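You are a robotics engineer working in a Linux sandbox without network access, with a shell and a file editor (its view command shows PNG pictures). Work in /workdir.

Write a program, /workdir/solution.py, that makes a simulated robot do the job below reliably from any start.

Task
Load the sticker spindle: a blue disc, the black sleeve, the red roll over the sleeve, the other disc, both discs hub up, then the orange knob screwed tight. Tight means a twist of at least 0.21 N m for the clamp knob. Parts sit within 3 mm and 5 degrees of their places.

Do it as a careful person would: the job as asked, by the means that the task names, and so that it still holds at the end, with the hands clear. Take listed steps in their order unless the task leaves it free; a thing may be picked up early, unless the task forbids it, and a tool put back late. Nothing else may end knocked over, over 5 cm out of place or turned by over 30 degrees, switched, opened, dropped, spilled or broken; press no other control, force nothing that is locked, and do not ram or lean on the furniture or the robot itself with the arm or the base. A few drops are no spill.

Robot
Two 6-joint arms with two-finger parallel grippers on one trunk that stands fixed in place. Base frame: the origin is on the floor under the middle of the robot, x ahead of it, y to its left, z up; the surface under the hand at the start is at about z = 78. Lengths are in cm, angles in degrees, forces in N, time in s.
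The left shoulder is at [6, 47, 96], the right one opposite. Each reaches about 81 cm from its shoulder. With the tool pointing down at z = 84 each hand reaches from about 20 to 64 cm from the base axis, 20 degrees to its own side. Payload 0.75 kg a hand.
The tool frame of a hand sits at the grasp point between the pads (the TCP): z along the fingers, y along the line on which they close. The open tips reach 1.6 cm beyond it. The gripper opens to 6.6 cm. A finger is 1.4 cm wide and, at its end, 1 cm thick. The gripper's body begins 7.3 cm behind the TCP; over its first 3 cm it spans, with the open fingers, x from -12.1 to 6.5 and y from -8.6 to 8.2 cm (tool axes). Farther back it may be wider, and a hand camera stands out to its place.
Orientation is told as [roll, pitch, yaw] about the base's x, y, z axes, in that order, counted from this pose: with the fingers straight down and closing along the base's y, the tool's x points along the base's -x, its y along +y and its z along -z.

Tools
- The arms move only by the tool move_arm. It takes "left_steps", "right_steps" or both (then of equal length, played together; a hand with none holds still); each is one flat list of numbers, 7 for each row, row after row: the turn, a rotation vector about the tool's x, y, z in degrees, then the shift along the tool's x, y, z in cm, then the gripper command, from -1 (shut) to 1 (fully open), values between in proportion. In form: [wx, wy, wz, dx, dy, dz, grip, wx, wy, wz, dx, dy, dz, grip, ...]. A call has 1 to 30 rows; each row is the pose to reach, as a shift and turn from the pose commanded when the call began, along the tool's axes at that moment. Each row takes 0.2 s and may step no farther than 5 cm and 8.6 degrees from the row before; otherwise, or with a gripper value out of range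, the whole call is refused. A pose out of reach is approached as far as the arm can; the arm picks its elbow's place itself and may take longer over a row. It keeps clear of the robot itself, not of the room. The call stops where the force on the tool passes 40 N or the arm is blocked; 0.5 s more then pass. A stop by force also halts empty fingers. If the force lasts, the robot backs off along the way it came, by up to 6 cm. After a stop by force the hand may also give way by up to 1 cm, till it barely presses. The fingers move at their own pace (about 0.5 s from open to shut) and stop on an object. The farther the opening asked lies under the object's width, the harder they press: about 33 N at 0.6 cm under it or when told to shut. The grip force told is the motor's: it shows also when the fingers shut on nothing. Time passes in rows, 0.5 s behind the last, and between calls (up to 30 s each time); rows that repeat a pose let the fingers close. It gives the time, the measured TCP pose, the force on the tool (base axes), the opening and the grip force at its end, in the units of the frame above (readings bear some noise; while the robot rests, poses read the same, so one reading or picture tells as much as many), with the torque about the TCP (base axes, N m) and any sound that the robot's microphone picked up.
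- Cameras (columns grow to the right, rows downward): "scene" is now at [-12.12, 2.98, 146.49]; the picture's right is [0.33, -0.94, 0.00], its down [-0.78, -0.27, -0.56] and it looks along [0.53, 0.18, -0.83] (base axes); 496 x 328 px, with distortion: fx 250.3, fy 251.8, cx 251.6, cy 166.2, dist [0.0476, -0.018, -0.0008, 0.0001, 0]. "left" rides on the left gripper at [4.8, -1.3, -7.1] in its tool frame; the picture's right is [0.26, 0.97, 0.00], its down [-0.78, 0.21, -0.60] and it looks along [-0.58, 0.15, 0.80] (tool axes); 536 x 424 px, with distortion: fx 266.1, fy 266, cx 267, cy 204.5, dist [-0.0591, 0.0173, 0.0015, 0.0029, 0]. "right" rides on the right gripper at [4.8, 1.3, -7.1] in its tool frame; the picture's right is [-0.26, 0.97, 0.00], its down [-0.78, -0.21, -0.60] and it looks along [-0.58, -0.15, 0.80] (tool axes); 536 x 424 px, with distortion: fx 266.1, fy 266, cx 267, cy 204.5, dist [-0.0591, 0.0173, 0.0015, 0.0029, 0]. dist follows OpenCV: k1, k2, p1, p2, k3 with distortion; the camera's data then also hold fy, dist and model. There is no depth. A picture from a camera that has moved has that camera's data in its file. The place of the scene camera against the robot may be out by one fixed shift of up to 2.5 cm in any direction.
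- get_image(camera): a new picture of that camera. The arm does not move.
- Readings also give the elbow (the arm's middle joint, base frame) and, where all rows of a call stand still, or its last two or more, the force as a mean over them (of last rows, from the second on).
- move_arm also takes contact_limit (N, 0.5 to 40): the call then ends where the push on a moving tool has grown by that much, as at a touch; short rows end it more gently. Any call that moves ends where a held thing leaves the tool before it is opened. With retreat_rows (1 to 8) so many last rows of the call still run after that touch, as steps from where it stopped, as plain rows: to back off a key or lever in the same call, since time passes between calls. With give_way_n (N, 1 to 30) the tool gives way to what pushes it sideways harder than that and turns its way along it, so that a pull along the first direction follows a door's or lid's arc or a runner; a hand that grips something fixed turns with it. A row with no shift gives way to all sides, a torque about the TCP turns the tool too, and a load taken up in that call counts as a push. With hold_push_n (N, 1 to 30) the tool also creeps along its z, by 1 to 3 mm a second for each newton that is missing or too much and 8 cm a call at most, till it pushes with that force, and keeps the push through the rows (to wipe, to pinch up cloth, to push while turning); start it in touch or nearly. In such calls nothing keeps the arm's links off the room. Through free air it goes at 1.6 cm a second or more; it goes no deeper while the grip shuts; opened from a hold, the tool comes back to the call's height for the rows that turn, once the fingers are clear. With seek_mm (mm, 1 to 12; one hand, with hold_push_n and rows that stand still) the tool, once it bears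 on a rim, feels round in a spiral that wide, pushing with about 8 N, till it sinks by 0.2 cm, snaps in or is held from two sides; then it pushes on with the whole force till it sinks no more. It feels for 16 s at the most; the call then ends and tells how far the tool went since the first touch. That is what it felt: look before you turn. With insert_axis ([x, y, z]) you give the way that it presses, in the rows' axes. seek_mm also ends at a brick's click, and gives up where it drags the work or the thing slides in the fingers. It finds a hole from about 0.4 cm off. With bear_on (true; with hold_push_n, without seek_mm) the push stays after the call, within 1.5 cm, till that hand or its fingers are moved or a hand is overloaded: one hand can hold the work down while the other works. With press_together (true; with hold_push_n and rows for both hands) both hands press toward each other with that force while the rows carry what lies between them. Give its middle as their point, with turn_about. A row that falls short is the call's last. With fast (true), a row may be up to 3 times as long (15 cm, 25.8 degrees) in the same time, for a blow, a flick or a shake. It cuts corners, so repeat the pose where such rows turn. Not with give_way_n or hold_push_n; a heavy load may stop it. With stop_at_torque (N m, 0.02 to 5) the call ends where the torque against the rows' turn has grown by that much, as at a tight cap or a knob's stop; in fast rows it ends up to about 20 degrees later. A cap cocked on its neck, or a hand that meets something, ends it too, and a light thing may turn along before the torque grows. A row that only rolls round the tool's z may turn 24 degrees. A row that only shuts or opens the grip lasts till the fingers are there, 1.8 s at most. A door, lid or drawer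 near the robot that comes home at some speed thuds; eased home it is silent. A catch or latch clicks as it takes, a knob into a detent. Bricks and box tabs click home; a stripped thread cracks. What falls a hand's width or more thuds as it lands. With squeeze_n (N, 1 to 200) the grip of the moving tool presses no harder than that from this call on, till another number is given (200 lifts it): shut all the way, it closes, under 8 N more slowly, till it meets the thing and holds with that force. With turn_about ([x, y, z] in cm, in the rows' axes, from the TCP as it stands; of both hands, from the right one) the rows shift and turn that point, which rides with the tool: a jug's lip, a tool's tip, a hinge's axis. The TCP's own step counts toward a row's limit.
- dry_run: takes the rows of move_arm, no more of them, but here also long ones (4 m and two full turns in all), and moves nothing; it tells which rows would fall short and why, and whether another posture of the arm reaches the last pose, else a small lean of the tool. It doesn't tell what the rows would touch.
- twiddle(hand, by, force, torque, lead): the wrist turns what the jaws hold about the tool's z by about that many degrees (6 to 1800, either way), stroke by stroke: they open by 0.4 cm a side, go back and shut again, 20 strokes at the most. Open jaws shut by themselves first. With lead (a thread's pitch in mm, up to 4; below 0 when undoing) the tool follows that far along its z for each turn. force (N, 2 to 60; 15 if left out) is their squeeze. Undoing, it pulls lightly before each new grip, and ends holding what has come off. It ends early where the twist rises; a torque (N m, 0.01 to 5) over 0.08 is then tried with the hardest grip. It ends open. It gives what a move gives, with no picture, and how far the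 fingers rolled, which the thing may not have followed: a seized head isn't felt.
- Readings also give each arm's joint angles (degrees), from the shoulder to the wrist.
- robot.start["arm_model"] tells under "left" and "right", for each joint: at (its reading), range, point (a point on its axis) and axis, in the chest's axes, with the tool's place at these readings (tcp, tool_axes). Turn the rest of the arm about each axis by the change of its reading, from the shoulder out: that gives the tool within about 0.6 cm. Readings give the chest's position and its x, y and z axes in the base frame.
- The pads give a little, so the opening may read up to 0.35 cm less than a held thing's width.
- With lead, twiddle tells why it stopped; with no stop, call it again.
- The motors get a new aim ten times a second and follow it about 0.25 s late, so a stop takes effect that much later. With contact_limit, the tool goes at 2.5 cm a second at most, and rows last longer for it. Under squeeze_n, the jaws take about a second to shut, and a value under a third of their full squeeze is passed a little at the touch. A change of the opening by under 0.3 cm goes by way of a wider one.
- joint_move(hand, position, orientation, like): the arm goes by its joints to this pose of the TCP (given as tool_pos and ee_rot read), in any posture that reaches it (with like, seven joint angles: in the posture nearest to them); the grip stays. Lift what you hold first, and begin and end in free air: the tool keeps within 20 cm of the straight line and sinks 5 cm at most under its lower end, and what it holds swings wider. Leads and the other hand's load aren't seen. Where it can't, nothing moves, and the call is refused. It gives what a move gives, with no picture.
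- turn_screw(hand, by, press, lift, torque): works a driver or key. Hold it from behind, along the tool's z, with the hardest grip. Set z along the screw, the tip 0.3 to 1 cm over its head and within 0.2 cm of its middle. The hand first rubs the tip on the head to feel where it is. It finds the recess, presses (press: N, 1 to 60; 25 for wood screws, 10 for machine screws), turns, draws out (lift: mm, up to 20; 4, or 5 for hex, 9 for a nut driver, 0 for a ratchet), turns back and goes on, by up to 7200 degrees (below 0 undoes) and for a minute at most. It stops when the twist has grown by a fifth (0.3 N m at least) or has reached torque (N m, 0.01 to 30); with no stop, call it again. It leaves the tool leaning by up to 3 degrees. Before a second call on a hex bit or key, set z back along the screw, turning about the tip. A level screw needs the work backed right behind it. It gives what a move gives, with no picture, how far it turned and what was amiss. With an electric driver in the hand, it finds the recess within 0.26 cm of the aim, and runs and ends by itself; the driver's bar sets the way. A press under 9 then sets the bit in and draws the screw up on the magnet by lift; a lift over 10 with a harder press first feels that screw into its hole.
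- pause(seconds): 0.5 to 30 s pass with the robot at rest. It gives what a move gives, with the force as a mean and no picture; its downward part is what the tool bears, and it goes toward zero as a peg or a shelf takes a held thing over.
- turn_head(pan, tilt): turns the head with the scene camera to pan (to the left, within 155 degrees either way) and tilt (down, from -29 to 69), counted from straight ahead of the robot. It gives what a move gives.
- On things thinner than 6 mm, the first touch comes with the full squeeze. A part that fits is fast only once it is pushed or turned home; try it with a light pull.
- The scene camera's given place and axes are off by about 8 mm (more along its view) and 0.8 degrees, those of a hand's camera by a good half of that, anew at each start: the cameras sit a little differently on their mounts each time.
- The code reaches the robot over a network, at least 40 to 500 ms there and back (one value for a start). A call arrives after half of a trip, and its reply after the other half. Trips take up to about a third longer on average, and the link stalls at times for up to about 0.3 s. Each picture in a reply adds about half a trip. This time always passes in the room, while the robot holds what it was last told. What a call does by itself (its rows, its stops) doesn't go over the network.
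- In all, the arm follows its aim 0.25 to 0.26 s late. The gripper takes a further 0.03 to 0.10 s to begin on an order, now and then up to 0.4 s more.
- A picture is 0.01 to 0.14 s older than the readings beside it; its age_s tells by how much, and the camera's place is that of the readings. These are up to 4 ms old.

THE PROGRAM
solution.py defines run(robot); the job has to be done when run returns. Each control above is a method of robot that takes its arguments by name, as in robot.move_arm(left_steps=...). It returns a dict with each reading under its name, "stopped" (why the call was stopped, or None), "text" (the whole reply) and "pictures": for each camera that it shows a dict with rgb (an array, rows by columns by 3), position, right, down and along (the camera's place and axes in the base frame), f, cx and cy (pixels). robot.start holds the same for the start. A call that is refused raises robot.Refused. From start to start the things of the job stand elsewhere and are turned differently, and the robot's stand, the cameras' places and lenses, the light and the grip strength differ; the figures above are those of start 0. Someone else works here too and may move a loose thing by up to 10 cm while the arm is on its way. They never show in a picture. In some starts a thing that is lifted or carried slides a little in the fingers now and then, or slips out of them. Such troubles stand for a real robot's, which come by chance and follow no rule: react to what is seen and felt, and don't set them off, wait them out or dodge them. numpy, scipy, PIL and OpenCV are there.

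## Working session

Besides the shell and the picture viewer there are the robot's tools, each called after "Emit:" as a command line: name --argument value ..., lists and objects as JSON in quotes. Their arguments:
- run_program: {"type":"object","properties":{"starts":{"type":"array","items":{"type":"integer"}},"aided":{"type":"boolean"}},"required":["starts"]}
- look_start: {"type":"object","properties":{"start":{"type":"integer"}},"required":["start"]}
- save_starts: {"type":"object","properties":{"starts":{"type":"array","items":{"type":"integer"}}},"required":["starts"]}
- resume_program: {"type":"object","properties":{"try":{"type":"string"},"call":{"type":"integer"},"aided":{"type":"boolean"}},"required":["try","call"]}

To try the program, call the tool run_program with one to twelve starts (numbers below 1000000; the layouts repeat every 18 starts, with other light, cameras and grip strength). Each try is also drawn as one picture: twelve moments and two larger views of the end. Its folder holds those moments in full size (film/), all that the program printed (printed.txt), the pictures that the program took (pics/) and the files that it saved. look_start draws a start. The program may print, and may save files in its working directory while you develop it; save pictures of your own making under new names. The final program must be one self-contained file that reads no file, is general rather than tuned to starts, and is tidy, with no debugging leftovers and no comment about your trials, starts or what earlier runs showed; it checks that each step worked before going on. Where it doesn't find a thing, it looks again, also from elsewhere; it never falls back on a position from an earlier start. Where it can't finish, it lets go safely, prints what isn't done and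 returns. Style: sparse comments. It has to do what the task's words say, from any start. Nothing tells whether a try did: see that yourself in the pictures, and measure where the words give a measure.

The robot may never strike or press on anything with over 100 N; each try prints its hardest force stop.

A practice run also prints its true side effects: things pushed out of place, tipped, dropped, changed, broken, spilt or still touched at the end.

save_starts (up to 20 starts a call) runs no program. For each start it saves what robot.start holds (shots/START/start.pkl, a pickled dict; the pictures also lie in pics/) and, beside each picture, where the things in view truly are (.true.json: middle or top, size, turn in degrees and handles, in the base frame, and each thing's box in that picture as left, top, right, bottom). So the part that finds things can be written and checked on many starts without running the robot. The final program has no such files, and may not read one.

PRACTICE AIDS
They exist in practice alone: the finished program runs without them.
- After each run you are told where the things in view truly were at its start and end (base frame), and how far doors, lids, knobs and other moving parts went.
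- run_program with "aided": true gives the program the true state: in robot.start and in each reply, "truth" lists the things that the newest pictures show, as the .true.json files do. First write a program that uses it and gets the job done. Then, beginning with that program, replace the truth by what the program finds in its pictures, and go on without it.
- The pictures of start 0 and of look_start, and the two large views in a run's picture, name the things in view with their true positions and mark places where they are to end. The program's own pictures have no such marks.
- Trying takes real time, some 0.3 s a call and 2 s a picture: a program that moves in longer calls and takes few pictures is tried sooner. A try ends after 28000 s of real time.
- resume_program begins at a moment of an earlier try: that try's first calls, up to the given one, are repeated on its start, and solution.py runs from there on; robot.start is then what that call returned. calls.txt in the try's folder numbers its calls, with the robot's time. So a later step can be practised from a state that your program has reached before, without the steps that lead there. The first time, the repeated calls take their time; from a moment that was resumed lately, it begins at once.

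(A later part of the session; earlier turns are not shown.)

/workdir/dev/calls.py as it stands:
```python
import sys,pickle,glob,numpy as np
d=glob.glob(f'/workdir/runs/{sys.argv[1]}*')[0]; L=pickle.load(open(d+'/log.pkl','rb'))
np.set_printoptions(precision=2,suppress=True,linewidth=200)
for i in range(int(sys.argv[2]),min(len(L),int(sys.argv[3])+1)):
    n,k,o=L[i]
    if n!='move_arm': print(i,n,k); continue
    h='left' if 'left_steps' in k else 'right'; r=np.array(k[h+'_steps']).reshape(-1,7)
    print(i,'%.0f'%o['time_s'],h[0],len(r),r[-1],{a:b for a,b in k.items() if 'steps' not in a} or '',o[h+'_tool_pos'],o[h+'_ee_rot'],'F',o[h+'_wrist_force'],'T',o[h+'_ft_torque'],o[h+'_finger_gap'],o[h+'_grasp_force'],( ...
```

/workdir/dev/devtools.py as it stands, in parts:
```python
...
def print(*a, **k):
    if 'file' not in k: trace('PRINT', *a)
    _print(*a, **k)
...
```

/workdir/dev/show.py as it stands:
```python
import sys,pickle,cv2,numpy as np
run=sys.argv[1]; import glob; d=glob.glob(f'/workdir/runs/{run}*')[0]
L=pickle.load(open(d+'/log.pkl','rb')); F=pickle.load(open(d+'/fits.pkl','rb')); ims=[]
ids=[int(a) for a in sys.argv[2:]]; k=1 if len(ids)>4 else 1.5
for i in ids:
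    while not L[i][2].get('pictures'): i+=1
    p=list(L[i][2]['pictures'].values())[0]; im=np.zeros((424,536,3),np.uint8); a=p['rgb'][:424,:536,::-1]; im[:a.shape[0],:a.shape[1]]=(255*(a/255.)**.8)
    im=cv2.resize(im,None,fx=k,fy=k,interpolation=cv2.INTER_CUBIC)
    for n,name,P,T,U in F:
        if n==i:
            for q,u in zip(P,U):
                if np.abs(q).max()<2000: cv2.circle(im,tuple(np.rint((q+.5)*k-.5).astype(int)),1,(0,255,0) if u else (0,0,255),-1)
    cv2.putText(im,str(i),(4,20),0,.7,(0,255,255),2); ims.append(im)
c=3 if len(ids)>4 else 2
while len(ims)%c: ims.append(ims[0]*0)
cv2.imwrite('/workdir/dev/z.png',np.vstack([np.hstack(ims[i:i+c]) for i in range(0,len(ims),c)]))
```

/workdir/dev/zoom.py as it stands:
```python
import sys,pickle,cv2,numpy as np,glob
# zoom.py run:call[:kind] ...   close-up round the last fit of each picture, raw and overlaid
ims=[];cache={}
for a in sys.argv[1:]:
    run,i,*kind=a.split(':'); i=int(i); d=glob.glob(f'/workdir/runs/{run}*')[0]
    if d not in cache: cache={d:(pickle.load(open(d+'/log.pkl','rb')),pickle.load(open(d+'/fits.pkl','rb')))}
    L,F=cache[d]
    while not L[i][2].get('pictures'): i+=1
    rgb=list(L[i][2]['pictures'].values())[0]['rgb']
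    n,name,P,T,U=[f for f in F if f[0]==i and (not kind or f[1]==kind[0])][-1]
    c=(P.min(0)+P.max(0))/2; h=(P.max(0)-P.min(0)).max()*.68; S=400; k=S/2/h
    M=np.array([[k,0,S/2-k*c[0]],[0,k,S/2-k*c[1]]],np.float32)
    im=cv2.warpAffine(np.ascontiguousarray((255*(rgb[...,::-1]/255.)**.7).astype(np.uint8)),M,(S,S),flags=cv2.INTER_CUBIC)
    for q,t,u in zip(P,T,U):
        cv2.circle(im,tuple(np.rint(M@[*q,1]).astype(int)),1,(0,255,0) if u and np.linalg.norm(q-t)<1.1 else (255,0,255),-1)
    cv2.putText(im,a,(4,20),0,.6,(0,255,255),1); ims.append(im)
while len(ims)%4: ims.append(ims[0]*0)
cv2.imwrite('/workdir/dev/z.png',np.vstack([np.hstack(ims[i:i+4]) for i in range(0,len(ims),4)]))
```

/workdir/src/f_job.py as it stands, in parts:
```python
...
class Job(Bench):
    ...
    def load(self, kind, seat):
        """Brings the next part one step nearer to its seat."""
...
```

```bash
cd /workdir && for s in 1 2 3 4 6 8; do echo "== $s"; grep -E "DROP|astray.*q 0.[5-9]|astray.*q 1|route|PRINT|seat|SOUND|lost q 0.[6-9]|lost q 1" runs/016_start$s/trace.txt | grep -v "dropped for\|row 1 steps" | sed 's/  */ /g' | cut -c1-130 | head -32; done
```

```text
== 1
[21 45] route disc 1.81 left [ 24. -45. -60.] None
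[35 64] DROP disc way [4.62 8.04 9.4 ]
[36 65] SOUND heard: thud
[41 71] left disc lost q 1.00 cover 1.00 [ 5.26 -5.8 0.06]
[41 71] route disc 1.74 right [18. 90. 45.] None
[76 119] seat disc [0. 0. 1.25]
[76 119] route sleeve 0.00 right [ 0. 45. 45.] None
[91 137] DROP sleeve way [-6.1 -5.02 12.29]
[92 139] SOUND heard: thud
[96 143] right sleeve lost q 0.96 cover 1.00 [2.25 2.05 0.03]
[96 143] route sleeve 3.67 right [ 6. 105. 45.] None
[127 181] seat sleeve [0. 0. 2.94]
[127 181] route roll 0.00 right [ 0. 30. 45.] None
[142 200] DROP roll tilt [ 2.22 -12.28 9.6 ]
[143 202] SOUND heard: thud
[147 206] right roll lost q 0.89 cover 1.00 [ 1.39 -0.11 0.06]
[147 206] route roll 0.00 right [ 0. 30. 45.] None
[181 256] seat roll [0. 0. 1.49]
[181 256] route disc 1.76 left [ 24. -45. -60.] None
[196 278] DROP disc axis [-0.03 0.04 12.45]
[201 289] astray disc q 0.90 cover 1.00 [42.6 -7.06 85.59] [-0.01 -0. 1. ] gap 7.47 colour 1.00
[203 291] seat disc [0. 0. 7.5]
[203 291] route knob 0.17 right [ 6. 30. 45.] None
[218 310] DROP knob way [-3.58 -1.22 11.88]
[224 316] astray knob q 0.98 cover 1.00 [ 35.01 -10.64 79.7 ] [ 0.24 0.93 -0.28] gap -0.16 colour 0.15
[226 320] astray knob q 0.97 cover 1.00 [ 35.67 -10.63 79.57] [-0.32 0.93 -0.17] gap -0.14 colour 0.14
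[233 331] right knob lost q 0.74 cover 1.00 [ 3.06 0.25 -0.06]
[233 331] route knob 0.27 right [ 6. 15. 45.] None
[243 345] route knob 0.27 right [ 6. 15. 45.] None
[252 358] route knob 0.27 right [ 6. 30. 45.] None
[280 397] seat knob [0. 0. 8.64]
[282 400] seat knob [0. 0. 8.76]
== 2
[21 41] route disc 0.35 left [ 12. -45. -45.] None
[36 63] DROP disc way [-9.95 10.88 8.56]
[37 64] SOUND heard: thud
[42 69] left disc lost q 1.00 cover 1.00 [ 2.44 -1.72 0.06]
[42 69] route disc 0.30 left [ 6. -45. -45.] None
[76 109] seat disc [0. 0. 1.3]
[76 109] route sleeve 0.36 left [ 12. -45. -45.] None
[80 115] route sleeve 0.38 left [ 12. -45. -45.] None
[95 133] DROP sleeve way [ 9.13 11.47 12.99]
[96 134] SOUND heard: thud
[100 138] astray sleeve q 0.64 cover 0.16 [48.19 2.25 79.48] [-0.02 1. -0.03] gap -0.05 colour 0.48
[102 144] astray sleeve q 0.50 cover 1.00 [61.04 1.91 79.25] [ 0.14 0.99 -0.09] gap -0.51 colour 0.64
[107 156] astray sleeve q 0.56 cover 0.78 [47.07 12.05 78.71] [ 0.98 -0.06 0.2 ] gap -0.65 colour 0.43
[107 156] astray sleeve q 0.80 cover 0.64 [61.41 1.31 79.09] [0.02 1. 0.04] gap -0.30 colour 0.84
[107 156] PRINT Trying again: there is no room to take the sleeve
[110 162] astray sleeve q 0.50 cover 0.90 [61.27 -5.7 79.09] [-0. 1. 0.01] gap -0.29 colour 0.47
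[117 181] astray sleeve q 0.57 cover 0.79 [46.94 12.09 78.7 ] [ 0.98 -0.05 0.21] gap -0.67 colour 0.42
[117 181] astray sleeve q 0.59 cover 1.00 [61.29 -0.42 79.09] [-0.01 1. 0.02] gap -0.31 colour 0.85
[117 181] astray sleeve q 0.77 cover 0.66 [61.22 1.49 79.13] [0.02 1. 0.06] gap -0.26 colour 0.81
[117 181] PRINT Trying again: there is no room to take the sleeve
[127 206] astray sleeve q 0.52 cover 0.81 [46.96 12.06 78.84] [ 0.98 -0.06 0.19] gap -0.55 colour 0.41
[127 206] astray sleeve q 0.59 cover 1.00 [61.24 -0.95 79.21] [-0. 1. 0.02] gap -0.21 colour 0.86
[127 206] astray sleeve q 0.79 cover 0.80 [60.99 1.28 79.42] [ 0.14 0.99 -0.09] gap -0.38 colour 0.85
[127 206] PRINT Trying again: there is no room to take the sleeve
[137 231] astray sleeve q 0.51 cover 0.81 [46.91 12.1 78.86] [ 0.98 -0.07 0.19] gap -0.55 colour 0.41
[137 231] astray sleeve q 0.61 cover 1.00 [61.22 -1.36 79.16] [-0. 1. 0.02] gap -0.27 colour 0.85
[137 231] astray sleeve q 0.78 cover 0.71 [61.26 1.32 79.12] [0.02 1. 0.04] gap -0.31 colour 0.83
[137 231] PRINT Trying again: there is no room to take the sleeve
[147 257] astray sleeve q 0.58 cover 0.81 [46.9 12.09 78.74] [ 0.98 -0.07 0.21] gap -0.67 colour 0.42
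[147 257] astray sleeve q 0.60 cover 1.00 [60.89 -1.17 79.43] [ 0.13 0.99 -0.1 ] gap -0.42 colour 0.86
[147 257] astray sleeve q 0.76 cover 0.70 [61.21 1.04 79.15] [0.01 1. 0.04] gap -0.29 colour 0.83
[147 257] PRINT Trying again: there is no room to take the sleeve
== 3
[21 52] route disc 0.36 left [ 12. -45. -60.] None
[40 81] DROP disc entered [ 0.09 -0.09 10.14]
[46 93] astray disc q 0.99 cover 0.94 [37.52 -2.64 79.62] [-0. -0. 1.] gap 1.63 colour 1.00
[48 96] seat disc [0. 0. 1.3]
[48 96] route sleeve 0.35 left [ 12. -45. -60.] None
[64 126] DROP sleeve way [10.1 6.82 8.42]
[70 134] astray sleeve q 0.89 cover 1.00 [54.44 1.16 79.26] [-0.91 0.42 0.03] gap 0.06 colour 1.00
[70 134] route sleeve 1.46 left [ -43. -180. -120.] [28. 3. 78.]
[74 148] astray sleeve q 0.97 cover 1.00 [54.7 1.22 79.32] [-0.91 0.41 -0.01] gap 0.09 colour 0.99
[95 190] left sleeve lost q 1.00 cover 1.00 [ 2.36 -3.33 0.04]
[95 190] route sleeve 0.01 right [ 0. 60. 60.] None
[100 202] route sleeve 0.35 left [ 12. -60. -60.] None
[130 251] seat sleeve [0. 0. 3.02]
[130 251] route roll 0.00 right [ 0. 45. 60.] None
[146 280] DROP roll way [-1.08 -6.11 11.42]
[150 284] astray roll q 0.79 cover 0.98 [37.01 -8.82 78.44] [-0.01 -0.26 0.97] gap -0.18 colour 0.86
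[150 284] route roll 0.01 right [ 0. 150. 60.] None
[152 289] astray roll q 0.96 cover 1.00 [37.12 -7.91 79.07] [-0.04 -0.43 0.9 ] gap -0.07 colour 0.86
[154 293] astray roll q 0.95 cover 1.00 [37.12 -8. 78.96] [-0.04 -0.41 0.91] gap -0.10 colour 0.76
[161 306] route roll 0.00 right [ 0. 150. 60.] None
[170 328] right roll lost q 0.60 cover 1.00 [-0.26 2.21 0.51]
[170 328] astray roll q 0.81 cover 1.00 [34.84 -8.88 78.5 ] [-0.07 -0.11 0.99] gap 0.25 colour 1.00
[170 328] route roll 0.01 right [ 0. -180. 60.] None
[172 332] astray roll q 1.00 cover 1.00 [35.39 -7.73 78.92] [-0.18 -0.34 0.93] gap -0.04 colour 0.97
[172 332] route roll 0.01 right [ 0. 165. 60.] None
[174 335] astray roll q 1.00 cover 0.82 [35.44 -7.64 78.96] [-0.18 -0.35 0.92] gap -0.06 colour 0.85
[176 338] astray roll q 0.94 cover 1.00 [35.38 -7.67 78.97] [-0.18 -0.34 0.92] gap -0.03 colour 0.69
[208 384] seat roll [0. 0. 2.]
[208 384] route disc 0.36 left [ 12. -30. -60.] None
[225 414] DROP disc axis [ 0.22 0.03 12.83]
[230 425] astray disc q 0.88 cover 1.00 [37.86 -2.59 85.46] [ 0. -0.01 1. ] gap 7.51 colour 1.00
[232 428] seat disc [0. 0. 7.48]
== 4
[21 47] route disc 0.35 left [ 12. -45. -60.] None
[36 68] DROP disc way [1.38 6.08 6.92]
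[42 76] astray disc q 0.62 cover 0.91 [36.37 -1.55 80.91] [-0.02 0.02 1. ] gap 2.83 colour 0.14
[42 76] astray disc q 1.00 cover 1.00 [38.19 3.75 78.67] [0.03 0.13 0.99] gap 0.18 colour 1.00
[42 76] route disc 0.72 left [ 12. -180. -60.] None
[44 82] astray disc q 1.00 cover 0.78 [38.28 3.78 78.56] [0.03 0.13 0.99] gap 0.04 colour 1.00
[46 85] astray disc q 1.00 cover 0.90 [38.33 3.78 78.55] [0.03 0.14 0.99] gap 0.00 colour 0.94
[72 118] seat disc [0. 0. 1.45]
[72 118] route sleeve 0.00 right [ 0. 45. 60.] None
[87 141] DROP sleeve tilt [ 0.66 -6.96 10.62]
[88 142] SOUND heard: thud
[93 148] astray sleeve q 0.92 cover 1.00 [38.6 -9.84 79.33] [ 0.96 -0.26 -0.08] gap -0.27 colour 1.00
[93 148] route sleeve 5.96 right [90. 0. 45.] [ 38. -15. 78.04]
[95 155] astray sleeve q 0.94 cover 1.00 [38.58 -9.72 79.22] [ 0.96 -0.29 -0.02] gap -0.10 colour 1.00
[97 160] astray sleeve q 0.88 cover 1.00 [38.57 -9.66 79.24] [ 0.96 -0.29 -0. ] gap -0.01 colour 1.00
[116 190] astray sleeve q 0.91 cover 1.00 [ 38.15 -15.27 79.37] [ 0.71 0.7 -0.05] gap -0.07 colour 1.00
[116 190] route sleeve 4.76 right [137. 0. 75.] [ 40. -19. 78.04]
[118 198] astray sleeve q 0.56 cover 1.00 [49.45 -7.84 79.52] [ 0.16 0.98 -0.1 ] gap -0.15 colour 0.95
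[120 202] astray sleeve q 1.00 cover 0.26 [ 38.17 -15.66 79.37] [ 0.72 0.69 -0.05] gap -0.07 colour 1.00
[120 202] astray sleeve q 1.00 cover 0.26 [ 38.23 -15.66 79.24] [ 0.72 0.7 -0.02] gap -0.09 colour 1.00
[120 202] astray sleeve q 0.50 cover 0.70 [38.97 -7.81 79.48] [-0.25 0.97 -0.02] gap 0.13 colour 0.25
[128 214] PRINT Not done: the sleeve is not fitted, the roll is not fitted, the disc is not fitted, the knob is not fitted, the kn
== 6
[23 53] route disc 0.00 left [ 0. -45. -45.] None
[39 80] DROP disc way [-5.74 11.13 8.28]
[45 88] left disc lost q 1.00 cover 1.00 [ 2.76 -1.51 0.06]
[45 88] route disc 0.02 left [ 0. -30. -45.] None
[76 134] seat disc [0. 0. 1.36]
[76 134] route sleeve 3.36 left [ 24. -45. -45.] None
[80 142] astray sleeve q 0.54 cover 0.29 [45.39 -2.51 78.45] [-0.56 0.8 0.23] gap -0.85 colour 0.83
[85 158] right sleeve lost q 1.00 cover 1.00 [1.93 8.34 0.04]
[85 158] route sleeve 1.33 left [ 12. -30. -45.] None
[100 186] DROP sleeve way [ 5.53 -13. 11.02]
[105 197] right sleeve lost q 1.00 cover 1.00 [ 3.63 4. -0.02]
[105 197] route sleeve 3.02 left [ 6. -15. -45.] None
[138 252] seat sleeve [0. 0. 3.06]
[138 252] route roll 0.00 left [ 0. -60. -45.] None
[153 276] DROP roll way [-0.06 -4.72 12.23]
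[154 277] SOUND heard: thud
[157 280] astray roll q 0.89 cover 0.94 [36.6 -0.48 80.86] [-0.01 1. 0.01] gap -0.06 colour 0.75
[157 280] route roll 5.11 left [ -90. -180. -15.] [40. 39. 78.09]
[159 291] astray roll q 0.92 cover 1.00 [36.62 -0.52 80.85] [-0.01 1. 0. ] gap -0.04 colour 0.80
[161 294] astray roll q 0.91 cover 1.00 [36.64 -0.49 80.87] [-0.01 1. -0. ] gap -0.03 colour 0.85
[182 332] astray roll q 0.75 cover 1.00 [40.13 38.79 80.91] [-0.96 0.26 -0.05] gap -0.25 colour 0.83
[182 332] route roll 0.00 left [-133. -180. -15.] [34. 39. 78.09]
[184 340] astray roll q 0.89 cover 1.00 [40.02 38.81 81.19] [-0.96 0.26 -0.01] gap 0.26 colour 0.79
[186 344] astray roll q 0.88 cover 1.00 [40.03 38.81 81.19] [-0.97 0.26 -0. ] gap 0.28 colour 0.86
[209 388] PRINT Not done: the roll is not fitted, the disc is not fitted, the knob is not fitted, the knob is not tight
== 8
[21 46] route disc 1.86 left [ 24. -45. -60.] None
[36 67] DROP disc way [4.63 9.55 9.94]
[42 74] left disc lost q 1.00 cover 1.00 [ 5.79 -5.76 0.02]
[42 74] route disc 1.89 left [ 24. -45. -60.] None
[74 115] seat disc [0. 0. 1.24]
[74 115] route sleeve 2.65 right [12. 75. 45.] None
[92 144] DROP sleeve axis [ 0.03 0.27 13.24]
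[97 149] right sleeve lost q 0.68 cover 1.00 [10.5 16.42 0.02]
[97 149] route sleeve 2.05 left [ 24. -45. -60.] None
[100 158] astray sleeve q 1.00 cover 1.00 [49.34 5.5 79.42] [ 0.54 0.84 -0.01] gap 0.10 colour 1.00
[100 158] route sleeve 1.60 left [ 57. 0. -60.] [ 34. -17. 78.04]
[103 169] astray sleeve q 1.00 cover 1.00 [49.32 5.52 79.42] [ 0.54 0.84 -0.01] gap 0.13 colour 1.00
[105 173] astray sleeve q 1.00 cover 1.00 [49.35 5.51 79.28] [ 0.53 0.85 -0. ] gap 0.03 colour 1.00
[128 215] right sleeve lost q 1.00 cover 1.00 [2.72 2.81 0.04]
[128 215] route sleeve 0.00 right [ 0. 45. 45.] None
[156 250] seat sleeve [0. 0. 3.]
[156 250] route roll 0.02 right [ 0. 15. 45.] None
[171 271] DROP roll tilt [ 0.46 -9.1 7.08]
[177 279] right roll lost q 0.94 cover 1.00 [ 1.16 0.09 -0.07]
[177 279] route roll 0.00 right [ 0. 45. 45.] None
[212 323] seat roll [0. 0. 1.62]
[212 323] route disc 1.87 left [ 24. -45. -60.] None
[228 348] DROP disc way [-3.32 11.92 6.88]
[234 355] left disc lost q 1.00 cover 1.00 [ 2.75 -3.28 -0.06]
[234 355] route disc 0.35 right [12. 60. 45.] None
[264 394] seat disc [0. 0. 7.71]
[264 394] route knob 1.02 right [ 12. -30. 45.] None
[285 425] DROP knob entered [ 0.11 -0.07 10.07]
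[291 431] astray knob q 1.00 cover 1.00 [42.34 -7.66 88.2 ] [-0.01 -0.01 1. ] gap 10.12 colour 0.90
[293 434] seat knob [0. 0. 9.97]
[360 564] seat knob [0. 0. 9.36]
[362 569] PRINT The spindle is loaded.
```

```bash
cd /workdir && python dev/zoom.py 016_start1:224:knob 016_start1:226:knob 016_start1:233:knob 016_start1:254:knob 016_start1:262 016_start1:280:knob 016_start2:107:sleeve 016_start8:97:sleeve; sed -n '/^\[233/,/^\[280/p' runs/016_start1/trace.txt | grep -v "disc\|roll\|sleeve" | sed 's/  */ /g' | cut -c1-130 | head -40; python dev/calls.py 016_start4 124 130 | cut -c1-250;  python dev/calls.py 016_start6 204 210 | cut -c1-250; python - <<'EOF'
import pickle
for s,i in ((4,128),(6,209)):
    L=pickle.load(open(f'/workdir/runs/016_start{s}/log.pkl','rb')); print(L[-1][2]['left_joint angles'],L[-1][2]['right_joint angles'])
EOF
grep -n "STOP" runs/016_start3/trace.txt | grep -v "changed" | cut -c1-200
```

```text
[233 331] right knob lost q 0.74 cover 1.00 [ 3.06 0.25 -0.06]
[233 331] surprise knob lost
[233 331] route knob 0.27 right [ 6. 15. 45.] None
[235 335] right knob loose q 0.74 cover 1.00 [ 0.04 0.09 -0.32]
[237 338] right knob loose q 0.68 cover 1.00 [ 0.09 0.05 -0.47]
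[243 345] in hand knob q 0.63 cover 1.00 [ 0.1 -0.32 2.59] [-0.21 -0.04 0.59] [-0.01 0.14 0. ] gap 4.79
[243 345] AGAIN knob
[243 345] route knob 0.27 right [ 6. 15. 45.] None
[246 350] right knob loose q 0.74 cover 1.00 [ 0.14 -0. -0.32]
[248 354] right knob loose q 0.69 cover 1.00 [ 0.17 0.05 -0.51]
[252 358] in hand knob q 0.63 cover 1.00 [ 0.14 -0.13 2.6 ] [-0.25 -0.05 0.58] [ 0.09 -0.13 -0.01] gap 4.79
[252 358] AGAIN knob
[252 358] route knob 0.27 right [ 6. 30. 45.] None
[255 364] right knob loose q 0.74 cover 1.00 [ 0.12 -0. -0.32]
[257 368] right knob loose q 0.69 cover 1.00 [ 0.12 0.04 -0.51]
[261 372] in hand knob q 0.68 cover 1.00 [ 0.19 -0.1 2.46] [-0.26 -0.07 0.54] [ 0.06 0.05 -0.01] gap 4.79
[264 376] in hand knob q 0.70 cover 0.78 [ 0.17 -0.02 2.58] [-0.02 -0.02 0.12] [0.01 1.35 0.01] gap 2.65
[266 379] in hand knob q 0.70 cover 0.78 [ 0.22 -0.05 2.45] [ 0.08 -0.03 -0.14] [ 0.29 0.3 -0.03] gap 2.65
[268 382] in hand knob q 0.55 cover 0.78 [ 0.18 -0.03 2.54] [-0.03 0.01 0.1 ] [ 0.03 0.61 -0. ] gap 2.65
[271 385] in hand knob q 0.56 cover 0.78 [ 0.17 -0.03 2.58] [ 0.01 -0. 0.03] [ 0.09 0.86 -0. ] gap 2.65
[271 385] hover [-0. -0.02 11.19]
[272 388] lower 10.20 [-0.08 -0.07 10.38] [2.1, 1.4, 2.9] None
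[273 388] in hand knob q 0.56 cover 0.78 [ 0.17 -0.03 2.57] [ 0.03 -0. -0.01] [ 0.05 0.94 -0. ] gap 2.65
[274 390] lower 10.10 [-0.03 0.03 10.15] [-0.2, 0.5, 2.3] None
[275 390] in hand knob q 0.58 cover 0.79 [ 0.18 -0.03 2.57] [ 0.03 0. -0.01] [ 0.18 1.08 -0.01] gap 2.65
124 210 r 2 [0.   0.   0.   0.   0.   0.   0.33]  [39.52, -12.94, 89.75] [1.1, -46.5, 43.9] F [-0.8, -1.0, 2.4] T [0.05, -0.05, -0.03] 4.46 0.1  
125 211 r 2 [0.   0.   0.   0.   0.   0.   0.33]  [39.5, -12.94, 89.73] [1.1, -46.5, 43.9] F [-1.2, -1.6, 1.3] T [0.11, -0.09, -0.01] 4.46 0.0  
126 212 r 2 [0.   0.   0.   0.   0.   0.   0.33]  [39.49, -12.94, 89.71] [1.1, -46.4, 43.9] F [-0.7, -0.2, 0.2] T [0.08, -0.05, 0.01] 4.46 0.1  
127 213 r 2 [0.   0.   0.   0.   0.   0.   0.33]  [39.5, -12.94, 89.68] [1.1, -46.4, 44.0] F [-1.0, -0.7, 1.5] T [0.07, -0.08, -0.02] 4.46 0.1  
128 214 r 2 [0.   0.   0.   0.   0.   0.   0.33]  [39.49, -12.94, 89.66] [1.1, -46.4, 44.0] F [-1.5, -0.8, -0.2] T [0.06, -0.07, -0.02] 4.46 0.1  
204 380 l 2 [0. 0. 0. 0. 0. 0. 1.]  [32.26, 37.12, 89.02] [-0.7, -43.4, -20.6] F [1.7, 1.4, -3.6] T [-0.04, -0.05, 0.0] 6.59 0.0  
205 381 l 2 [0. 0. 0. 0. 0. 0. 1.]  [32.3, 37.11, 89.06] [-0.7, -43.5, -20.6] F [2.7, 1.9, -4.3] T [-0.03, -0.04, -0.01] 6.59 0.0  
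206 383 l 2 [0. 0. 0. 0. 0. 0. 1.]  [32.33, 37.09, 89.09] [-0.7, -43.6, -20.6] F [1.7, 1.9, -3.4] T [-0.06, -0.02, 0.01] 6.59 0.0  
207 385 l 2 [0. 0. 0. 0. 0. 0. 1.]  [32.36, 37.08, 89.13] [-0.7, -43.6, -20.6] F [1.5, 1.1, -3.2] T [-0.03, -0.05, 0.03] 6.59 0.0  
208 386 l 2 [0. 0. 0. 0. 0. 0. 1.]  [32.37, 37.06, 89.13] [-0.7, -43.7, -20.6] F [2.4, 0.6, -2.1] T [-0.11, -0.08, -0.03] 6.59 0.1  
209 388 l 2 [0. 0. 0. 0. 0. 0. 1.]  [32.39, 37.05, 89.16] [-0.7, -43.7, -20.6] F [2.6, 0.8, -2.3] T [-0.07, -0.05, 0.02] 6.59 0.1  
[50.0, -28.8, 0.0, 118.1, 0.2, 88.6, 2.3] [45.5, 11.3, 0.0, 122.7, 3.2, -0.3, -2.2]
[19.7, -21.5, 0.0, 160.0, -31.2, -2.5, 30.5] [50.9, -27.4, 0.0, 117.7, -3.5, 87.0, 2.8]
181:[159 305] STOP stopped in row 3 (right hand): the force on the tool passed its limit  ['stops so far: 1, the hardest at 40 N']
318:[328 615] STOP stopped in row 18 (right hand): the torque grew by the amount asked; t ['stops so far: 1, the hardest at 40 N']
```

View /workdir/dev/z.png

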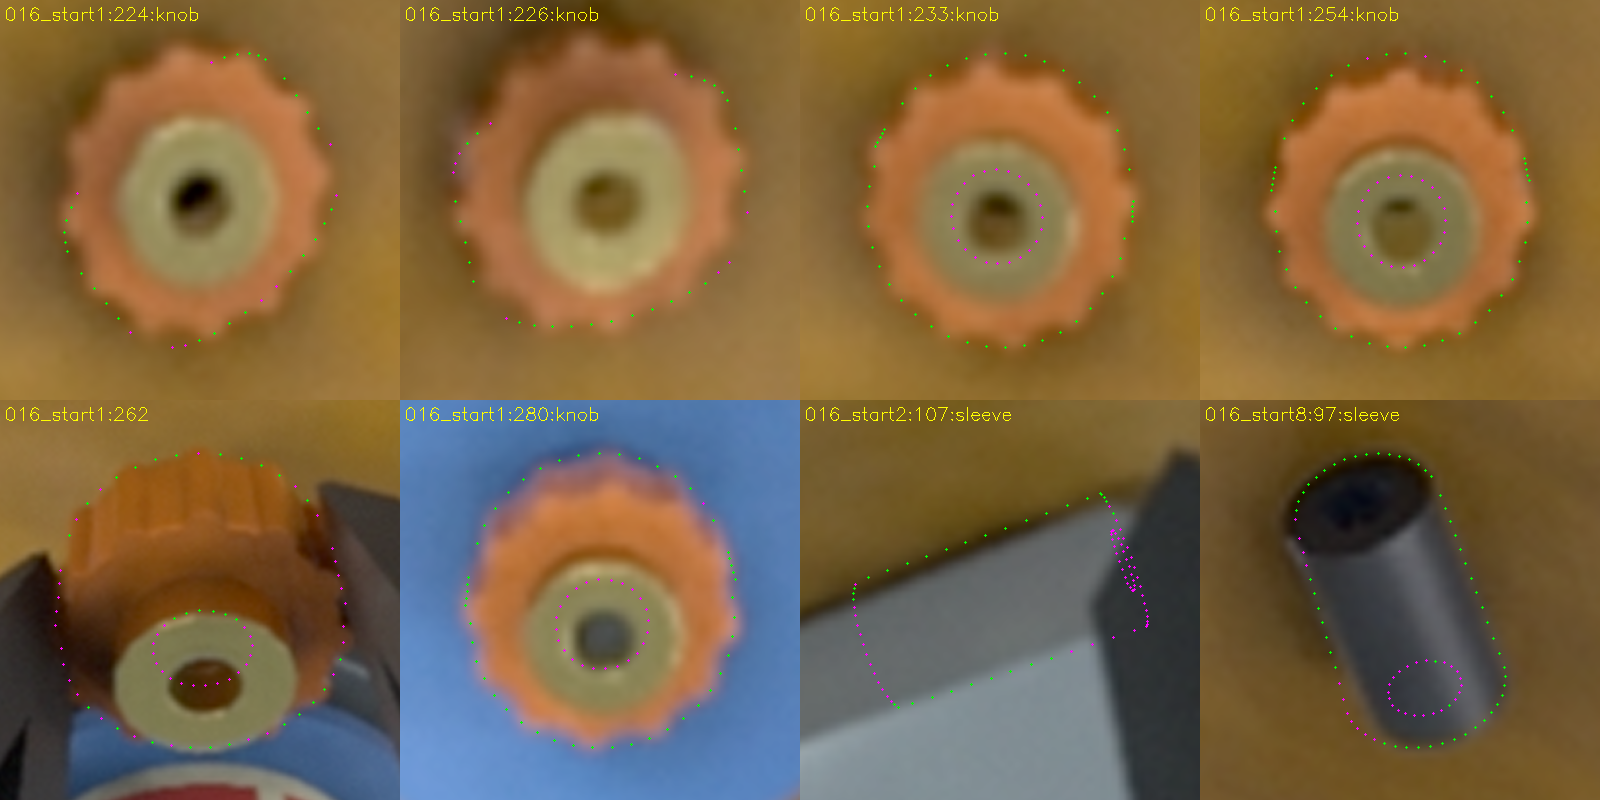

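```bash
cd /workdir && python dev/calls.py 016_start3 152 171 | cut -c1-215; sed -n '/^\[154/,/^\[170/p' runs/016_start3/trace.txt | grep -v "disc\|knob\|sleeve" | sed 's/  */ /g' | cut -c1-140; python dev/show.py 016_start3 150 154 160 163 165 176
```

```text
152 get_image {'camera': 'right'}
153 293 r 6 [-0.41  2.17 -0.06  0.8  -0.26  6.41  1.  ]  [36.59, -8.98, 88.38] [8.0, -12.3, 58.5] F [0.2, 1.3, 2.4] T [-0.22, 0.09, 0.05] 6.59 0.1  
154 get_image {'camera': 'right'}
155 296 r 4 [ -2.56 -11.06  -0.28   0.32  -0.34  -0.64   1.  ]  [36.3, -9.61, 87.24] [11.4, -21.2, 56.9] F [6.1, 5.9, -0.6] T [-0.17, 0.19, 0.14] 6.59 0.1  
156 299 r 9 [-0.49  1.94  0.51  2.39 -0.93  4.86  1.  ] {'contact_limit': 15} [37.52, -9.88, 84.55] [10.5, -22.5, 56.5] F [0.0, -1.4, 2.4] T [-0.05, 0.04, 0.01] 6.59 0.0 stopped in row 9 (right hand): the force on t
157 302 r 5 [-1.44  2.49  0.06  1.55  0.99  1.89  1.  ] {'contact_limit': 21} [37.53, -9.84, 84.54] [10.4, -22.8, 56.6] F [6.0, -5.3, 16.2] T [-0.36, -0.05, 0.05] 6.59 0.2  
158 303 r 3 [-1.06  1.48 -0.01  0.86  0.8   1.28  1.  ]  [37.59, -9.76, 84.52] [10.4, -23.4, 56.5] F [7.1, -13.0, 25.2] T [-0.2, -0.62, -0.25] 6.6 0.2  
159 305 r 3 [-1.26  2.41  0.32  1.06  0.87  1.21  1.  ]  [37.63, -9.78, 84.52] [10.5, -23.4, 56.3] F [1.4, 0.3, 5.3] T [-0.11, 0.15, 0.06] 6.59 0.3 stopped in row 3 (right hand): the force on the tool passed  
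160 306 r 3 [-1.79  3.81  0.45  1.96  1.1   2.05  1.  ]  [37.58, -9.89, 84.51] [10.7, -23.0, 56.2] F [1.7, -9.2, 16.6] T [-0.11, -0.41, -0.13] 6.59 0.3  
161 get_image {'camera': 'right'}
162 311 r 7 [ 0.95 -2.62 -1.13 -4.51  1.73 -9.63  1.  ]  [36.43, -9.68, 91.45] [11.3, -20.8, 57.1] F [0.1, 0.3, -4.9] T [0.12, -0.15, -0.09] 6.59 0.0  
163 312 r 3 [ 1.28 -2.67  0.4  -1.08 -0.9  -1.55  1.  ]  [37.43, -9.75, 93.02] [10.7, -22.9, 56.3] F [-0.8, -0.6, -4.3] T [0.01, -0.06, -0.01] 6.59 0.1  
164 313 r 2 [-1.14  2.26  3.42  0.52  1.24 -0.02  1.  ]  [36.36, -9.58, 93.15] [12.6, -20.5, 53.0] F [0.3, 1.8, -4.9] T [0.16, -0.18, -0.09] 6.59 0.1  
165 get_image {'camera': 'right'}
166 318 r 6 [-0.5   2.29  1.07  3.01 -1.49  5.98  1.  ]  [36.35, -9.67, 88.32] [12.9, -20.2, 52.7] F [1.3, 1.7, 3.9] T [-0.17, 0.17, 0.13] 6.59 0.0  
167 get_image {'camera': 'right'}
168 326 r 5 [ 0.54 -2.21 -0.66 -2.68  1.32 -6.2   1.  ]  [36.42, -9.68, 93.01] [12.9, -20.2, 52.8] F [-0.5, -0.5, -4.7] T [0.17, -0.14, -0.06] 6.59 0.0  
169 328 r 7 [12.96 22.68  3.88  0.08  1.52 -4.56  1.  ]  [35.25, -10.91, 99.08] [-0.2, 0.5, 51.4] F [-5.4, -7.2, -3.0] T [0.21, -0.15, 0.04] 6.59 0.1  
170 get_image {'camera': 'right'}
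171 332 r 4 [-0.95 -9.04 -9.82 -0.49  2.01  4.74  1.  ]  [34.0, -9.43, 93.18] [0.1, -6.6, 60.8] F [6.7, 7.8, 0.6] T [-0.2, 0.13, 0.0] 6.59 0.1  
[154 293] right roll fallen q 0.20 cover 1.00 [ 0.22 -0.44 0.38]
[154 293] right roll fallen q 0.23 cover 1.00 [ 0.01 -0.83 0.51]
[154 293] astray roll q 0.95 cover 1.00 [37.12 -8. 78.96] [-0.04 -0.41 0.91] gap -0.10 colour 0.76
[156 299] STOP stopped in row 9 (right hand): the force on the tool changed by as muc []
[159 305] STOP stopped in row 3 (right hand): the force on the tool passed its limit ['stops so far: 1, the hardest at 40 N']
[161 306] in hand roll q 0.26 cover 0.94 [1.05 0.97 5.29] [-0.24 -0.05 -0.16] [-0.44 6.16 -0.1 ] gap 6.59
[161 306] AGAIN roll
[161 306] route roll 0.00 right [ 0. 150. 60.] None
[165 313] right roll fallen q 0.09 cover 0.78 [-0.26 0.2 0.05]
[165 313] right roll fallen q 0.51 cover 0.56 [-2.36 0.19 0.39]
[165 313] astray roll q 0.08 cover 0.80 [36.26 -8.18 79.41] [ 0.09 -0.38 0.92] gap 0.43 colour 0.28
[165 313] astray roll q 0.21 cover 0.96 [37.96 -2.49 83.74] [0.02 0.02 1. ] gap 5.78 colour 0.00
[165 313] astray roll q 0.23 cover 0.93 [37.29 -5.18 77.99] [-0.04 -0.04 1. ] gap -0.05 colour 0.36
[165 313] astray roll q 0.12 cover 0.86 [ 41.41 -10.88 80.97] [-0.96 0.26 -0.04] gap 0.09 colour 0.27
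[167 318] right roll fallen q 0.10 cover 1.00 [-0.2 0.03 0.15]
[167 318] right roll fallen q 0.39 cover 0.76 [-2.39 -0.1 0.59]
[167 318] right roll fallen q 0.09 cover 0.78 [-6.11 9.86 -0.08]
[167 318] astray roll q 0.08 cover 1.00 [36.82 -7.99 79.01] [ 0.03 -0.39 0.92] gap 0.02 colour 0.34
[167 318] astray roll q 0.23 cover 0.78 [38.21 -2.87 86.9 ] [-0.05 0.01 1. ] gap 8.88 colour 0.26
[167 318] astray roll q 0.32 cover 0.97 [36.28 -6.34 77.91] [0.05 0.04 1. ] gap -0.16 colour 0.51
[167 318] astray roll q 0.14 cover 0.93 [ 41.25 -13.8 80.55] [-0.83 0.56 -0.01] gap -0.16 colour 0.04
[167 318] astray roll q 0.16 cover 0.74 [33.8 -7.05 80.9 ] [-0.86 0.51 -0.05] gap -0.05 colour 0.41
[167 318] astray roll q 0.40 cover 0.73 [34.27 -8.72 78.04] [ 0.03 -0.14 0.99] gap -0.23 colour 0.66
[167 318] AGAIN roll
```

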